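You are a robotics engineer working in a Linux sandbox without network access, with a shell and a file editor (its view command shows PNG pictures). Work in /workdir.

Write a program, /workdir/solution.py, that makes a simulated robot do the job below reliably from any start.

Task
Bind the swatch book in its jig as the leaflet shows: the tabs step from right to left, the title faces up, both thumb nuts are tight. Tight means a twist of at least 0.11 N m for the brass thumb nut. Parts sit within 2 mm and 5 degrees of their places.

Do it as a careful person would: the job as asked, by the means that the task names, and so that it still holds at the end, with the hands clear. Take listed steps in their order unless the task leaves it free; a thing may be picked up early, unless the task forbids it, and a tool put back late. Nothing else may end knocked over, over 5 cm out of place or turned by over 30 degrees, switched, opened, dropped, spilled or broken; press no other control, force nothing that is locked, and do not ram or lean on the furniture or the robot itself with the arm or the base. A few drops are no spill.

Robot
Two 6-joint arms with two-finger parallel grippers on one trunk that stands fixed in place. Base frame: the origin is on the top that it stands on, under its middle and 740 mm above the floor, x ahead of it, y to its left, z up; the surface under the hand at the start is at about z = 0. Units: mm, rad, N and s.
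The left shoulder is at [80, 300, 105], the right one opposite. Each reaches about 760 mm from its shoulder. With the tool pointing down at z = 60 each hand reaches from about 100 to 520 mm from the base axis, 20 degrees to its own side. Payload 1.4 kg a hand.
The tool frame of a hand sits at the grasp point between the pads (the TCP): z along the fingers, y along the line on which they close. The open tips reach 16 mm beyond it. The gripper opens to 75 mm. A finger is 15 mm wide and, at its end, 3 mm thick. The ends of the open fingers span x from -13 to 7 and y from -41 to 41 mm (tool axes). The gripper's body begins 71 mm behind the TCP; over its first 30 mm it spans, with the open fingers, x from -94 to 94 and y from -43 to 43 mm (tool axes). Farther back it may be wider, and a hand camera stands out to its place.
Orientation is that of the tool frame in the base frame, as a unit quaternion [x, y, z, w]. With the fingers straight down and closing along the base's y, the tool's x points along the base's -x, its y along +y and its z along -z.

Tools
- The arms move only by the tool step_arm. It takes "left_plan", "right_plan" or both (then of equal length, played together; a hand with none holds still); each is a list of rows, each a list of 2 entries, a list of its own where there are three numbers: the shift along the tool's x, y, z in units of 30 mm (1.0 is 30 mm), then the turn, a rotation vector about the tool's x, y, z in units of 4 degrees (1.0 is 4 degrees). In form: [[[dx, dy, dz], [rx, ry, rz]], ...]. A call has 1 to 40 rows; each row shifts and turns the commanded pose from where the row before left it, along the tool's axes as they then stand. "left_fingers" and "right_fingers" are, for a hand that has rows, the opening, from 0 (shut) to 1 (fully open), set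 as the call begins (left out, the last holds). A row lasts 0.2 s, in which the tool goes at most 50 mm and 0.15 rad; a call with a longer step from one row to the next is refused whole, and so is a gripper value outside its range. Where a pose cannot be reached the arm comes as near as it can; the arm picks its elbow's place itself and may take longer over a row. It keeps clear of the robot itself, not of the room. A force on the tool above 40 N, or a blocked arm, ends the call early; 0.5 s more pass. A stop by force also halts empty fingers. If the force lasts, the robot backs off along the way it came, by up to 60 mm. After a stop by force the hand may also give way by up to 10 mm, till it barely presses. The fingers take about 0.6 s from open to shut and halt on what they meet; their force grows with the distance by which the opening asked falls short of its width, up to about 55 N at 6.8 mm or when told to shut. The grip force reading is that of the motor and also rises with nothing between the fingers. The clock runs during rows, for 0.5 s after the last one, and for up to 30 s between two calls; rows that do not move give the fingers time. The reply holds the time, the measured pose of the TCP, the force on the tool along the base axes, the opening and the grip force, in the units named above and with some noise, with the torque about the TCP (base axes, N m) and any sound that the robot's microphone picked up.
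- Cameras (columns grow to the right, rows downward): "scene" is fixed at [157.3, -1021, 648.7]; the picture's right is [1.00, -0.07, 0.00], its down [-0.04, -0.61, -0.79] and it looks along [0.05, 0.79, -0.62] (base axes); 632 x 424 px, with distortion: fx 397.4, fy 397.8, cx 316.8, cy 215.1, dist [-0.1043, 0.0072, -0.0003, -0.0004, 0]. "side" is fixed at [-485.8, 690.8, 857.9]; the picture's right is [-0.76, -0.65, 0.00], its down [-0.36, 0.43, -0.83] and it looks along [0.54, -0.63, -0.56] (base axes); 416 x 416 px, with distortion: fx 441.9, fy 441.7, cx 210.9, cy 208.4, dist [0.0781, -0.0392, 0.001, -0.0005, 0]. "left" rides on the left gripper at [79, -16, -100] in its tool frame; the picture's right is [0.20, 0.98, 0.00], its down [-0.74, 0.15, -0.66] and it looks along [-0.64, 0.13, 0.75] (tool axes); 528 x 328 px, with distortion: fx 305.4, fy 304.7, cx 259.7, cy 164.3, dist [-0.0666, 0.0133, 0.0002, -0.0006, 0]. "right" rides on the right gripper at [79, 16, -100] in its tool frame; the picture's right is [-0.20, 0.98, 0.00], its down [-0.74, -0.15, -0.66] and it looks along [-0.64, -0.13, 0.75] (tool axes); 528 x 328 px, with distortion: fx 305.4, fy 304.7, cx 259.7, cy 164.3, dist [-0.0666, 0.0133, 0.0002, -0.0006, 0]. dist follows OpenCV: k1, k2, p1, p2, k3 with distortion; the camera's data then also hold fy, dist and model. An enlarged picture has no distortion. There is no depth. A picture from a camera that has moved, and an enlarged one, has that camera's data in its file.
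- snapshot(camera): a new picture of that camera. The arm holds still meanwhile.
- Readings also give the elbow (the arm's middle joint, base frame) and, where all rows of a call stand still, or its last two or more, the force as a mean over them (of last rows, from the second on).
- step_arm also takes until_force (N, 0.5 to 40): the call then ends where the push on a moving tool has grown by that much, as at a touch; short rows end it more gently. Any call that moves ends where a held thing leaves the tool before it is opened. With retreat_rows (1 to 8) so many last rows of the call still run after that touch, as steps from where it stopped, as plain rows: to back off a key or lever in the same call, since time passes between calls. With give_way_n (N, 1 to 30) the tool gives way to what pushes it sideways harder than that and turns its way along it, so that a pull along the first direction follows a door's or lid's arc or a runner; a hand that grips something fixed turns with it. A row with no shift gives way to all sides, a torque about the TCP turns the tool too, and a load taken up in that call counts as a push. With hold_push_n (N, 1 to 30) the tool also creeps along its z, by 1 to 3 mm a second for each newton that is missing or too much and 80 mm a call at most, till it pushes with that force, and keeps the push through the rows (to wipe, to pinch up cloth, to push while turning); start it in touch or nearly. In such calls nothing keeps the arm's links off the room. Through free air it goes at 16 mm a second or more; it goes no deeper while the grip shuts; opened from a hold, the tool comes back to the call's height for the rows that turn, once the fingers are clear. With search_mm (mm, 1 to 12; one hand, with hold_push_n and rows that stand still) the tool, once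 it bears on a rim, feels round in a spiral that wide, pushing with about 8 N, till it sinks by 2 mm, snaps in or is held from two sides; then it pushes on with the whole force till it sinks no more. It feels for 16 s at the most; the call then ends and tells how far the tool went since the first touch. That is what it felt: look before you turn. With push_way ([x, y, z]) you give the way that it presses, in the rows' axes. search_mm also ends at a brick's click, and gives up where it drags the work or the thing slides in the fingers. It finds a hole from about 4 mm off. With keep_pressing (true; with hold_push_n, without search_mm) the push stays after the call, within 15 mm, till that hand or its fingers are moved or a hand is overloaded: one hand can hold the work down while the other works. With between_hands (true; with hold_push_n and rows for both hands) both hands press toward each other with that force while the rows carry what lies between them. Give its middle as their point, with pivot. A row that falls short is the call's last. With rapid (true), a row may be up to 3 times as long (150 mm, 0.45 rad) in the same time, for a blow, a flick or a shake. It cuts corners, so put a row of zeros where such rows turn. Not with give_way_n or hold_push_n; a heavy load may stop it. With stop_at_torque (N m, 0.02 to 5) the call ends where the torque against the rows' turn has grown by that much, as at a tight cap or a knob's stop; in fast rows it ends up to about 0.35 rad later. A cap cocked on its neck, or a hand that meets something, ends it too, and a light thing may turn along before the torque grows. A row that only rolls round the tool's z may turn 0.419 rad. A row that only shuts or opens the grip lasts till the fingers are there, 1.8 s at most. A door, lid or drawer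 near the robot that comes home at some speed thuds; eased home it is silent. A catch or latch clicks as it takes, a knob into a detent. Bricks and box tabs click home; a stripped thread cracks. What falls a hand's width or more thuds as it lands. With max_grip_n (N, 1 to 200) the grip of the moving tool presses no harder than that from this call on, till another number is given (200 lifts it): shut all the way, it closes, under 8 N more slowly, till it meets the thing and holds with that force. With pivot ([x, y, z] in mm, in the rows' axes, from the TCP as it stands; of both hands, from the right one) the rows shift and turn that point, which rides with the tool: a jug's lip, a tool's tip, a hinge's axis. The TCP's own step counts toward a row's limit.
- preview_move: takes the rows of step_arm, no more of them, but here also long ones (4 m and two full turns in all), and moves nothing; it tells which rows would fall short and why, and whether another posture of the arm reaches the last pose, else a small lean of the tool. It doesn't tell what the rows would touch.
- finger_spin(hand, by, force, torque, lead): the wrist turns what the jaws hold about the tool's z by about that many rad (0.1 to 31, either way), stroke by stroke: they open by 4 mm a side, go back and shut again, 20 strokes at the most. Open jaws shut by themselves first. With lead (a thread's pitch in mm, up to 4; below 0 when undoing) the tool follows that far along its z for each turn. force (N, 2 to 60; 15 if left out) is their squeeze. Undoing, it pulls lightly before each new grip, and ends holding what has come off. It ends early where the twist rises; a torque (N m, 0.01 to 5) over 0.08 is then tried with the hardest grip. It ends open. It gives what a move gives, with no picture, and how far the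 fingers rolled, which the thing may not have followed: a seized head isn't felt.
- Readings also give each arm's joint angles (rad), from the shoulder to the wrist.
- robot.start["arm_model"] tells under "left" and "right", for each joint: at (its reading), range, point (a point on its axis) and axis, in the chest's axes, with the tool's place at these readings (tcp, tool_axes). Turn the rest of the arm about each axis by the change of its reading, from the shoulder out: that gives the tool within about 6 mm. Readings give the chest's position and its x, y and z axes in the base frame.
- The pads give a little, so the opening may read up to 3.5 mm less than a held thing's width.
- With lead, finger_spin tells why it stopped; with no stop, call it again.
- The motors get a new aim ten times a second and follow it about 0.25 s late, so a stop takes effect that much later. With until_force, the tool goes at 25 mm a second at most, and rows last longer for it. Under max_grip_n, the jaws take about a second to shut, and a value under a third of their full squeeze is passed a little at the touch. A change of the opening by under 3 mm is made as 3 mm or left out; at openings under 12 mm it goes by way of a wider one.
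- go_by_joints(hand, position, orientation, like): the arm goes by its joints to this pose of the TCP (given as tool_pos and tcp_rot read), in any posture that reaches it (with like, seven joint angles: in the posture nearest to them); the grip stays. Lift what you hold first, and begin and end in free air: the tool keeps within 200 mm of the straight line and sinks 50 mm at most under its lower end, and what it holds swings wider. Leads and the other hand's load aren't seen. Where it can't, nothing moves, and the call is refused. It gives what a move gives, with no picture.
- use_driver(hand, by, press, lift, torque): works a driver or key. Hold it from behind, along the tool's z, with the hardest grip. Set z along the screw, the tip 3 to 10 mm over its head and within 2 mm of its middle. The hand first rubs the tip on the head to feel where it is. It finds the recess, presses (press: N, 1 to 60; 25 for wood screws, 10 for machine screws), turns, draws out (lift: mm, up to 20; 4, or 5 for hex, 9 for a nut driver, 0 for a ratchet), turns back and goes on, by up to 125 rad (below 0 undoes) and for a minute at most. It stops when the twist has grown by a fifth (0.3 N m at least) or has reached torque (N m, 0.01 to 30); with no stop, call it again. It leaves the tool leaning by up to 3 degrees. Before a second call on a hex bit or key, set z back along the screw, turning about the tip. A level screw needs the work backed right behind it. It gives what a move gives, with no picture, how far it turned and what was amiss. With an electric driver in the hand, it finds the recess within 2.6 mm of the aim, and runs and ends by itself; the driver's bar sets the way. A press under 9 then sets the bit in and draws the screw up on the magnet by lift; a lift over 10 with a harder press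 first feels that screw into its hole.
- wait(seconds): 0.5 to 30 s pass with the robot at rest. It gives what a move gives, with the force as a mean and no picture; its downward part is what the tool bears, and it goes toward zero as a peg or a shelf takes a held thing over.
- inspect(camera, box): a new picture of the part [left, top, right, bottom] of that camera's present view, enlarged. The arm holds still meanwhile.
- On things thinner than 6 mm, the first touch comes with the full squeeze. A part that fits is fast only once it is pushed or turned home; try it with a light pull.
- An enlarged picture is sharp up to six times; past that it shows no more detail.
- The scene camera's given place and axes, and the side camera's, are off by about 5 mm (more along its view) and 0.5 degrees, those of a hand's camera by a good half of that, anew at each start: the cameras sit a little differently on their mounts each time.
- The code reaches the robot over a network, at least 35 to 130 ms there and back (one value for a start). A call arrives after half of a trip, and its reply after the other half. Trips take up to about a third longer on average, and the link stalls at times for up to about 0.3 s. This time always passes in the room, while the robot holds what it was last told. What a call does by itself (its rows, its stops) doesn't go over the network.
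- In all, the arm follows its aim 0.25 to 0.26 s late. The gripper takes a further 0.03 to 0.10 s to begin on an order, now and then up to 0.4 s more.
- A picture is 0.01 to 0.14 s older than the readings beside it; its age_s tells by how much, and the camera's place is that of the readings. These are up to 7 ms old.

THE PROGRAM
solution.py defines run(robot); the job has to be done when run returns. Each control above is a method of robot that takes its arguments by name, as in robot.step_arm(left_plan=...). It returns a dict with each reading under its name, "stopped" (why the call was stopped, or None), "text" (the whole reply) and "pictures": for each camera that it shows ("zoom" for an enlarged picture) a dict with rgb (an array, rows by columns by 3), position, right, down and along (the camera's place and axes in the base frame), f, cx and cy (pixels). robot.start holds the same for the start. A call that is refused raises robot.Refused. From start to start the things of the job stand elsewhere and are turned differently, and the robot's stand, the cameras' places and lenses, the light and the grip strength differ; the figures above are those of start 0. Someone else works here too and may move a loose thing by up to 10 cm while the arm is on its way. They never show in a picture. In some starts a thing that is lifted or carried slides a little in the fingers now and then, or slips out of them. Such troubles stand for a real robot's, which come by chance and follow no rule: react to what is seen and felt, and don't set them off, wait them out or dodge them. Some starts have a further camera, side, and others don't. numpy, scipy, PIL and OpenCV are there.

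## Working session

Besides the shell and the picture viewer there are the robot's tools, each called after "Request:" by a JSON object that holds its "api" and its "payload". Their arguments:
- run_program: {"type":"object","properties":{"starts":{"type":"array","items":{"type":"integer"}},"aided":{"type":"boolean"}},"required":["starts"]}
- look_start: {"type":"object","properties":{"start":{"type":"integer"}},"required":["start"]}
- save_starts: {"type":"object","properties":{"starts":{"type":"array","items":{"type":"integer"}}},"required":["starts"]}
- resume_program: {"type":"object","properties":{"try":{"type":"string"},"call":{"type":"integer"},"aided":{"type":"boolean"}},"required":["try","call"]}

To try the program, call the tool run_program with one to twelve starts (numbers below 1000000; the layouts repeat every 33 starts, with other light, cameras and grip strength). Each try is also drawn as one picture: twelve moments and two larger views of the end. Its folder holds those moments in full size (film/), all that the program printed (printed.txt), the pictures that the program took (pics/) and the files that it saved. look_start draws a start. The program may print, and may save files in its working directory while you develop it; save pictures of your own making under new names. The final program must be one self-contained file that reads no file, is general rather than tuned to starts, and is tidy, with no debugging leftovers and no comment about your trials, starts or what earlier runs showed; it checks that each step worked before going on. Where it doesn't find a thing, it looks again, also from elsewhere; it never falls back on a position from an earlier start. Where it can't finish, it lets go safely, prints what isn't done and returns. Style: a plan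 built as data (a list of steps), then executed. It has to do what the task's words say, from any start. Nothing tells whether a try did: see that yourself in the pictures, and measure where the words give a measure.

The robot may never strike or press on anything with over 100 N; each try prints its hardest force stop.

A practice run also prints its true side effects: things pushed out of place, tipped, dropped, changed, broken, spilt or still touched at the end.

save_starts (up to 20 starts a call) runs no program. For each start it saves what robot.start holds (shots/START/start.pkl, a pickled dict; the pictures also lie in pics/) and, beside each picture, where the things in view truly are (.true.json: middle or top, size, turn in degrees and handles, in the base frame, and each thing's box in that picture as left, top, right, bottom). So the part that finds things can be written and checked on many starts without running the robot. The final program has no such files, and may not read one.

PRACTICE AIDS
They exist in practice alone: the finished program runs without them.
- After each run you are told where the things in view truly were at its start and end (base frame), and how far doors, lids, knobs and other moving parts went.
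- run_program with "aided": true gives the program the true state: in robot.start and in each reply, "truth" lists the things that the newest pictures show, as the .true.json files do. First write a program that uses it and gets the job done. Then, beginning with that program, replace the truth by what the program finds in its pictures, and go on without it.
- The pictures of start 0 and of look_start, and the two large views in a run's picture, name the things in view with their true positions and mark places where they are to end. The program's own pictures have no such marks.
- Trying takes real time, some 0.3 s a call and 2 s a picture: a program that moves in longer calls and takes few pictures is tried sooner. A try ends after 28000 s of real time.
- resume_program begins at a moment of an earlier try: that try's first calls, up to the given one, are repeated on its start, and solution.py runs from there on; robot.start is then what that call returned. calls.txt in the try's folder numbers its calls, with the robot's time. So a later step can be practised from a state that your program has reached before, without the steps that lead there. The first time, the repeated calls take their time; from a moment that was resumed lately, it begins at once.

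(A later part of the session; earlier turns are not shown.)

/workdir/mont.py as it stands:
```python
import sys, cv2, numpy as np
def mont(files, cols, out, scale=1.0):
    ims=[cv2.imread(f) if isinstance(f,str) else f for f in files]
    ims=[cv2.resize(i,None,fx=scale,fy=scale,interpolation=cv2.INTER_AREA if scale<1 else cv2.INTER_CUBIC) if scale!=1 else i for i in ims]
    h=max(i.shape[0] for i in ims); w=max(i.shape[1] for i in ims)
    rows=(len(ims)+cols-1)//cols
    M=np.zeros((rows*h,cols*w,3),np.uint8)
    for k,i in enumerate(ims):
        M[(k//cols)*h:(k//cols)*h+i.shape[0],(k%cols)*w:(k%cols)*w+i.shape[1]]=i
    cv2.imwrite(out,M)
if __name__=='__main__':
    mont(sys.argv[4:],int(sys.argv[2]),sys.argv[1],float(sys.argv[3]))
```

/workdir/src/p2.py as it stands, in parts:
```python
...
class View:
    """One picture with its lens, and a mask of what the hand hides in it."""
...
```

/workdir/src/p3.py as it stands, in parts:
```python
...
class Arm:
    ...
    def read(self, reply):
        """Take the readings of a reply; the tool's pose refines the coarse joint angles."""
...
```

View /workdir/start0/pics/000_scene.png

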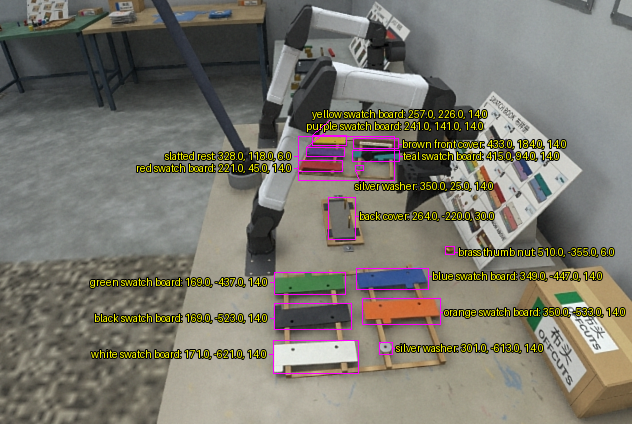

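```bash
cd /workdir; python3 lay.py > v/lay.txt; head -c 9000 v/lay.txt | cut -c1-420 | head -12; python3 - <<'E'
import pickle,cv2,numpy as np
from mont import mont
d,st=pickle.load(open('runs/009_start8/e5.pkl','rb'))
ims=[x['pic']['rgb'][...,::-1] for x in d if x['tag']=='survey']
mont(ims,3,'v/sv.png',1.0)
E
```

```text
0 ['scene', 'right', 'left', 'side'] [  157. -1021.   649.] (424, 632, 3) (328, 528, 3) 305 [398.3, 293.1, 115.4] [399.8, -292.8, 122.0] [60.0, 300.0, -40.9] [60.0, -300.0, -40.9] [-0.0, 0.0, 105.0]
     blac(169,-523,-177) purp(241,141,169) blue(349,-447,2) teal(415,94,-10) gree(169,-437,-179) yell(257,226,171) oran(350,-533,-1) red(221,45,-13) whit(171,-621,0) brow(433,184,-13) silv(350,25,-101) silv(301,-613,-89) bras(517,-100,-174) bras(510,-355,-109) back(264,-220,-90) slat(328,118,-101)
1 ['scene', 'right', 'left', 'side'] [-81. 425. 938.] (424, 632, 3) (328, 528, 3) 305 [400.4, 291.9, 115.1] [399.3, -292.8, 121.6] [60.0, 300.0, -40.9] [60.0, -300.0, -40.9] [0.1, 0.1, 105.0]
     blac(252,-369,-159) purp(254,300,164) blue(399,-241,20) teal(425,240,-15) gree(225,-287,-161) yell(277,383,166) oran(426,-322,17) red(228,206,-18) whit(284,-461,18) brow(449,329,-18) silv(405,-414,-71) bras(408,-68,165) bras(397,-136,108) slat(340,270,-106) slat(340,-345,-71) leaf(653,-97,-88)
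2 ['scene', 'right', 'left', 'side'] [ 158. -911.  359.] (424, 632, 3) (328, 528, 3) 305 [399.9, 291.6, 116.8] [399.2, -293.6, 121.8] [60.0, 300.0, -40.9] [60.0, -300.0, -40.9] [0.1, -0.0, 105.2]
     blac(233,-277,177) purp(222,267,-173) blue(419,-217,-4) teal(402,278,8) gree(240,-191,175) yell(211,352,-171) oran(411,-303,-7) red(235,169,5) whit(225,-375,-6) brow(390,369,5) silv(363,192,-83) silv(355,-379,-95) bras(413,-60,-6) bras(379,-121,-160) slat(322,-290,-95) slat(312,272,-83)
3 ['scene', 'right', 'left', 'side'] [-418.  876.  865.] (424, 632, 3) (328, 528, 3) 305 [398.3, 292.3, 116.4] [399.7, -292.7, 122.4] [60.0, 300.0, -40.9] [60.0, -300.0, -40.9] [0.1, 0.0, 104.9]
     blac(236,-315,-164) purp(236,322,174) blue(393,-199,15) teal(414,291,-5) gree(215,-232,-166) yell(245,407,176) oran(414,-283,12) red(225,224,-8) whit(260,-410,13) brow(424,382,-8) silv(356,217,-96) silv(385,-373,-76) bras(435,78,157) bras(375,-16,18) slat(325,306,-96) slat(325,-299,-76)
4 ['scene', 'right', 'left', 'side'] [-166.  461.  747.] (424, 632, 3) (328, 528, 3) 305 [400.0, 292.5, 122.5] [158.5, -537.5, 124.6] [60.0, 300.0, -40.9] [60.0, -300.0, -40.9] [-0.2, 0.1, 104.8]
     blac(250,-519,178) purp(177,100,156) blue(435,-459,-3) teal(337,17,-23) gree(257,-434,176) yell(211,179,158) oran(429,-545,-6) red(138,10,-26) whit(243,-617,-5) brow(374,101,-26) silv(260,-37,-114) silv(373,-621,-94) bras(508,-212,168) bras(378,-280,47) slat(340,-532,-94) slat(257,58,-114)
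5 ['scene', 'right', 'left', 'side'] [-259.  422.  743.] (424, 632, 3) (328, 528, 3) 305 [398.2, 292.3, 115.0] [398.9, -292.2, 121.8] [60.0, 300.0, -40.9] [60.0, -300.0, -40.9] [0.1, 0.1, 105.0]
     blac(197,-577,-158) purp(208,121,168) blue(340,-445,21) teal(382,73,-11) gree(167,-497,-160) yell(225,205,170) oran(370,-526,18) red(188,25,-14) whit(232,-669,19) brow(400,163,-14) silv(317,5,-102) silv(351,-618,-70) bras(464,-164,-173) bras(465,-232,-152) back(264,-220,-90) slat(295,97,-102)
```

View /workdir/v/m.png

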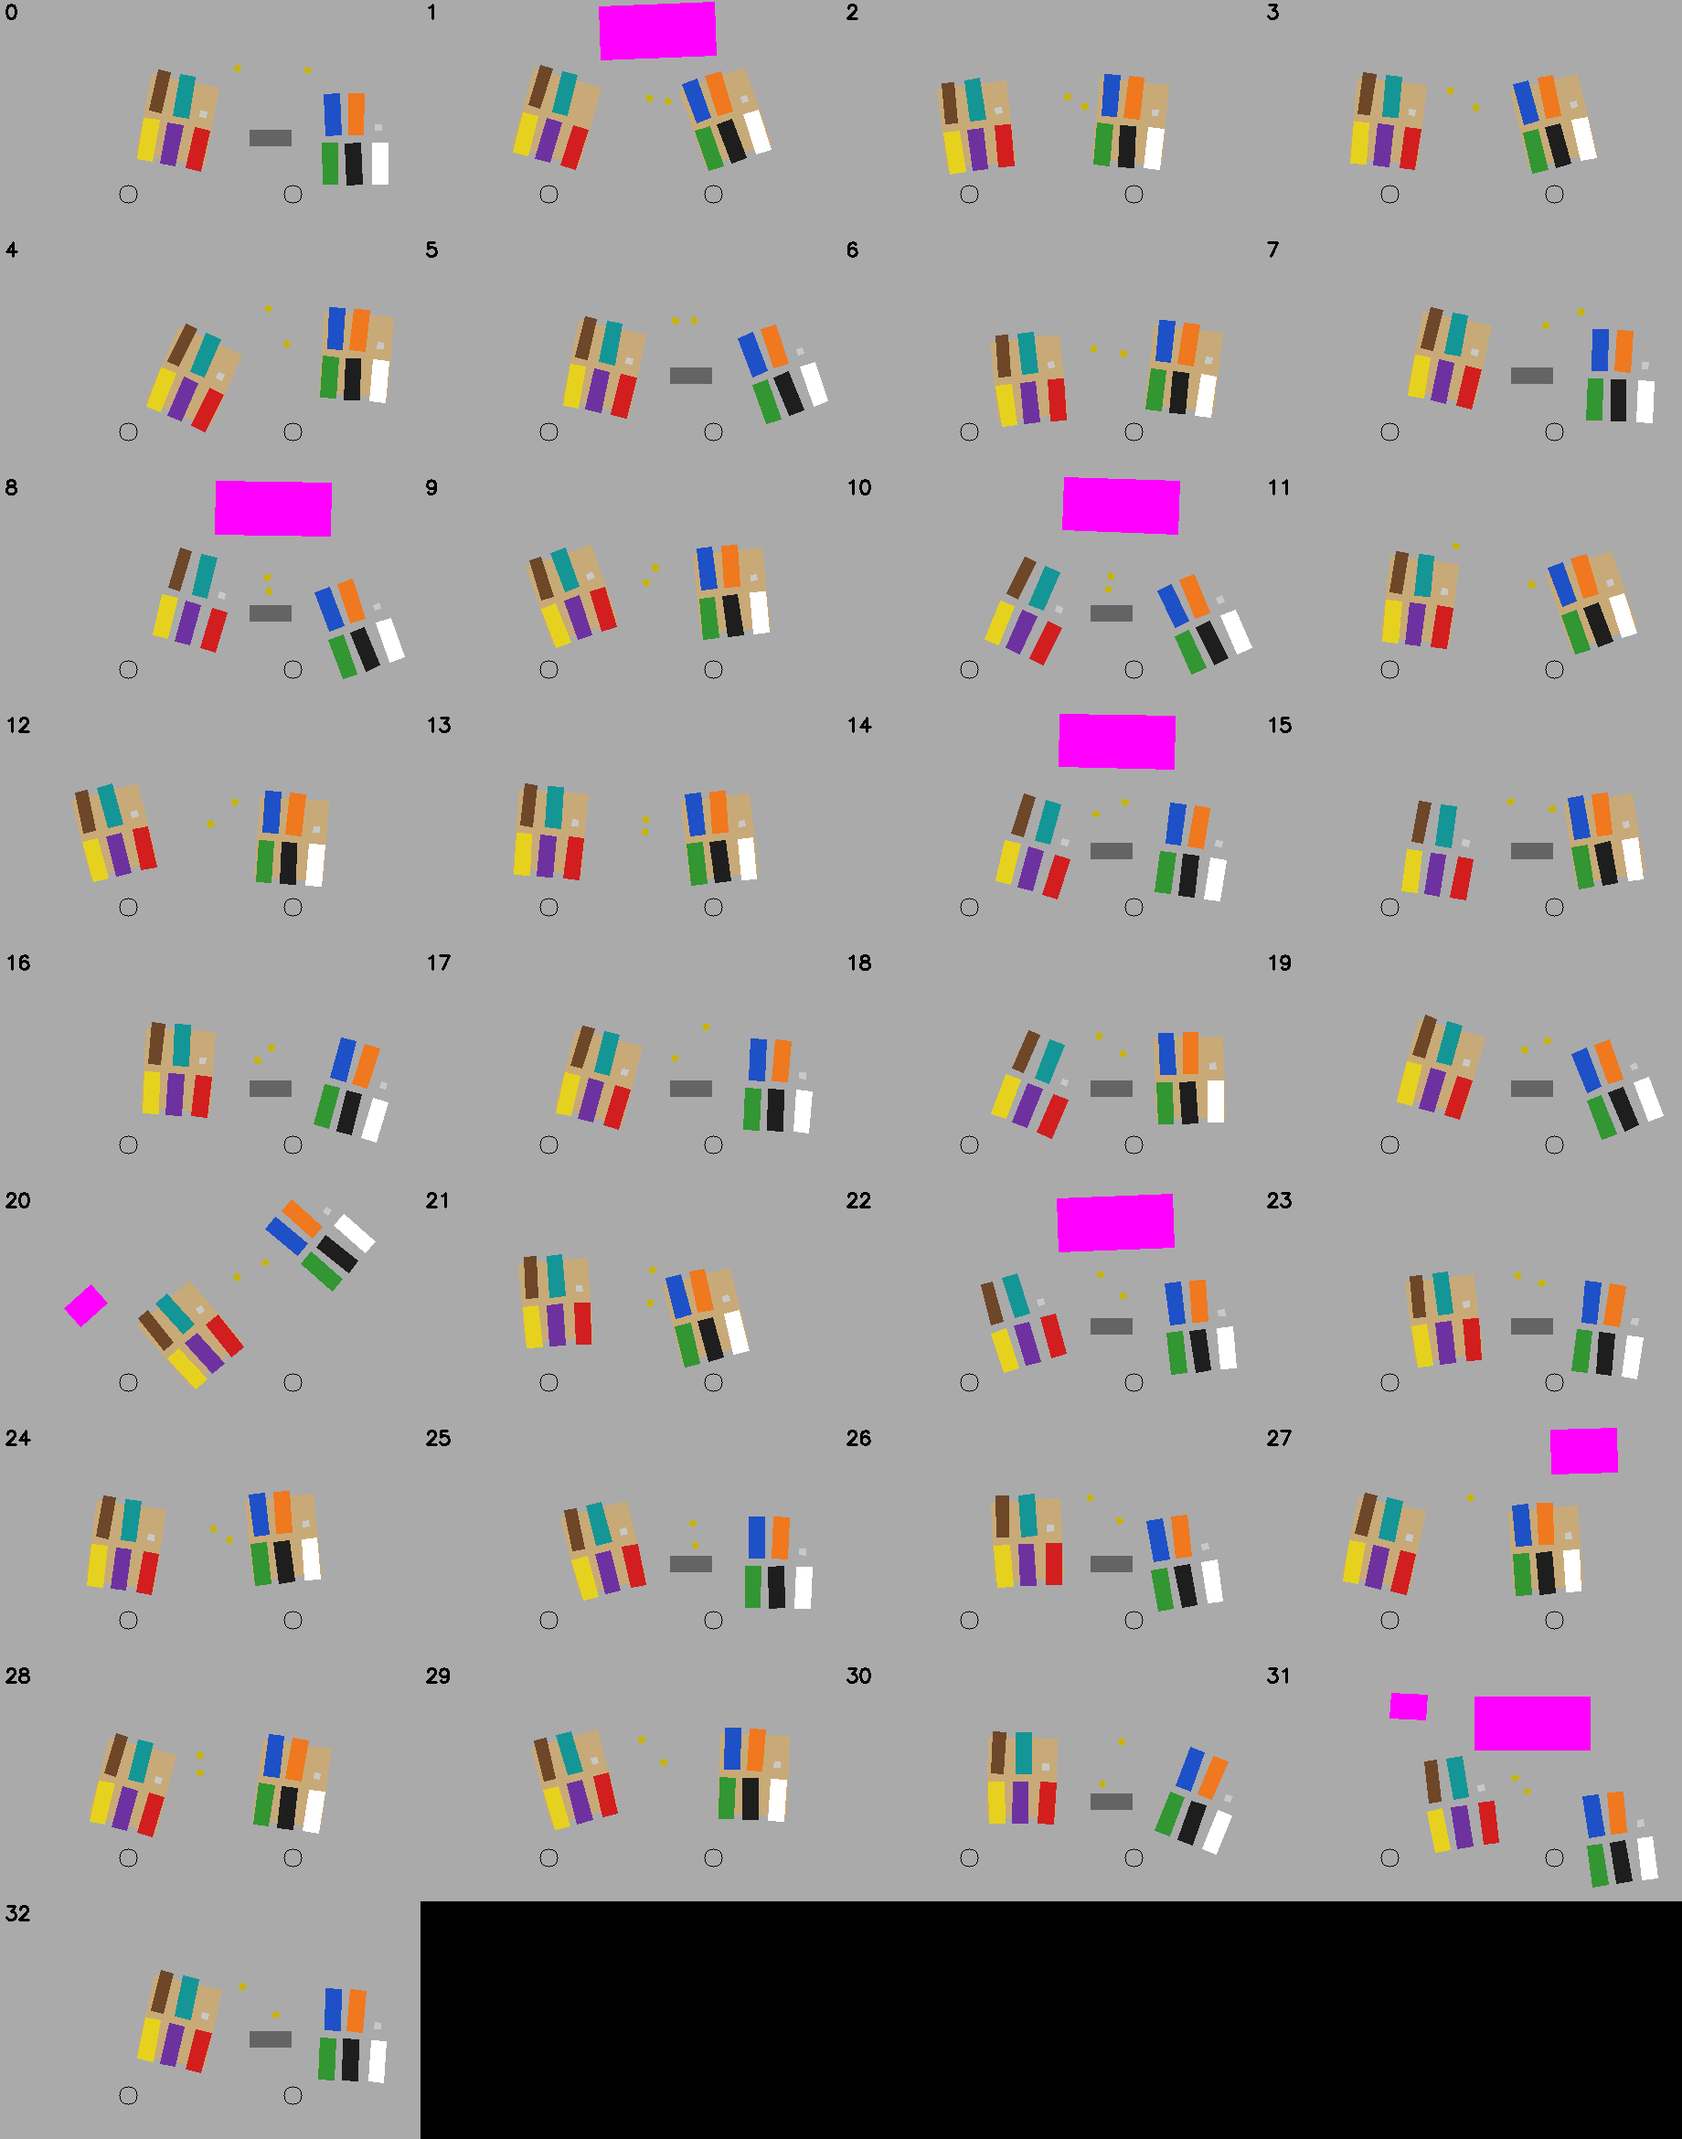

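View /workdir/v/sv.png

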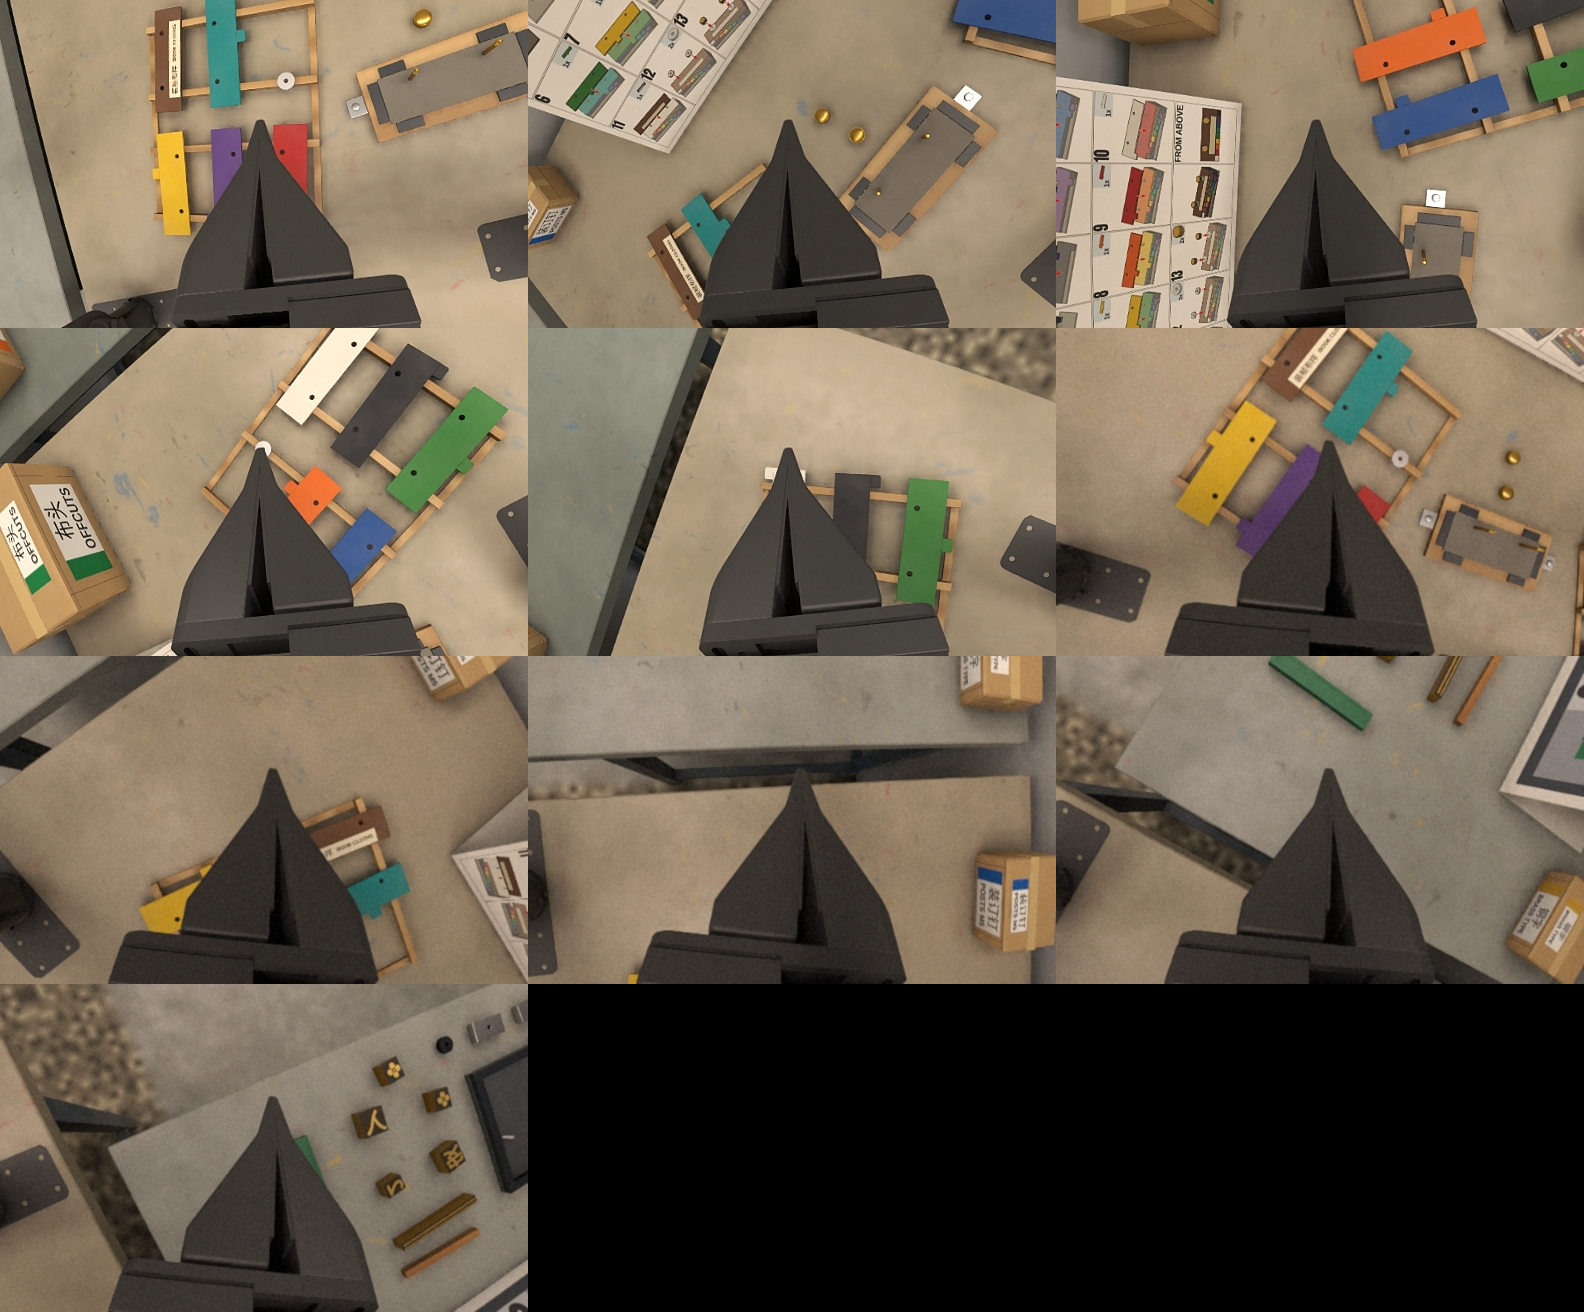

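```bash
cd /workdir; cat > h1.py <<'E'
import pickle,sys,time
exec(open('src/p1.py').read());exec(open('src/p2.py').read());exec(open('src/p3.py').read())
from mont import mont
ims=[]
for s in (0,1,8,15,20,31):
    d,st=pickle.load(open(f'runs/009_start{s}/e5.pkl','rb'))
    d=[x for x in d if x['tag']=='survey']
    for k in (0,3 if s!=20 else 2,5):
        v=View(d[k]['pic'])
        sm=cv2.GaussianBlur(np.log(v.image+25),(0,0),1.2)
        sl=np.sqrt((cv2.Sobel(sm,-1,1,0)**2+cv2.Sobel(sm,-1,0,1)**2).mean(2))/8
        med=np.median(sl); print(s,k,'%.4f'%med,np.median(v.image.reshape(-1,3),0))
        calm=(sl<0.010+1.5*med).astype(np.uint8)
        n,lab=cv2.connectedComponents(calm,connectivity=4)
        col=np.random.RandomState(0).randint(60,255,(n,3)).astype(np.uint8); col[0]=0
        ims.append((0.45*col[lab]+0.55*v.image[...,::-1]*calm[...,None]).astype(np.uint8))
mont(ims,3,'v/m.png',0.9)
E
python3 h1.py
```

```text
0 0 0.0059 [152. 145. 127.]
0 3 0.0065 [159. 150. 127.]
0 5 0.0065 [132. 124. 107.]
1 0 0.0064 [137. 123. 105.]
1 3 0.0060 [106. 104.  94.]
1 5 0.0072 [151. 132. 115.]
8 0 0.0051 [166. 146. 116.]
8 3 0.0059 [166. 143. 112.]
8 5 0.0077 [151. 130. 102.]
15 0 0.0059 [204. 170. 134.]
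15 3 0.0058 [226. 189. 147.]
15 5 0.0069 [198. 181. 152.]
20 0 0.0051 [166. 156. 143.]
20 2 0.0041 [166. 158. 147.]
20 5 0.0067 [172. 155. 134.]
31 0 0.0051 [147. 134. 114.]
31 3 0.0074 [132. 118.  99.]
31 5 0.0059 [150. 135. 112.]
```

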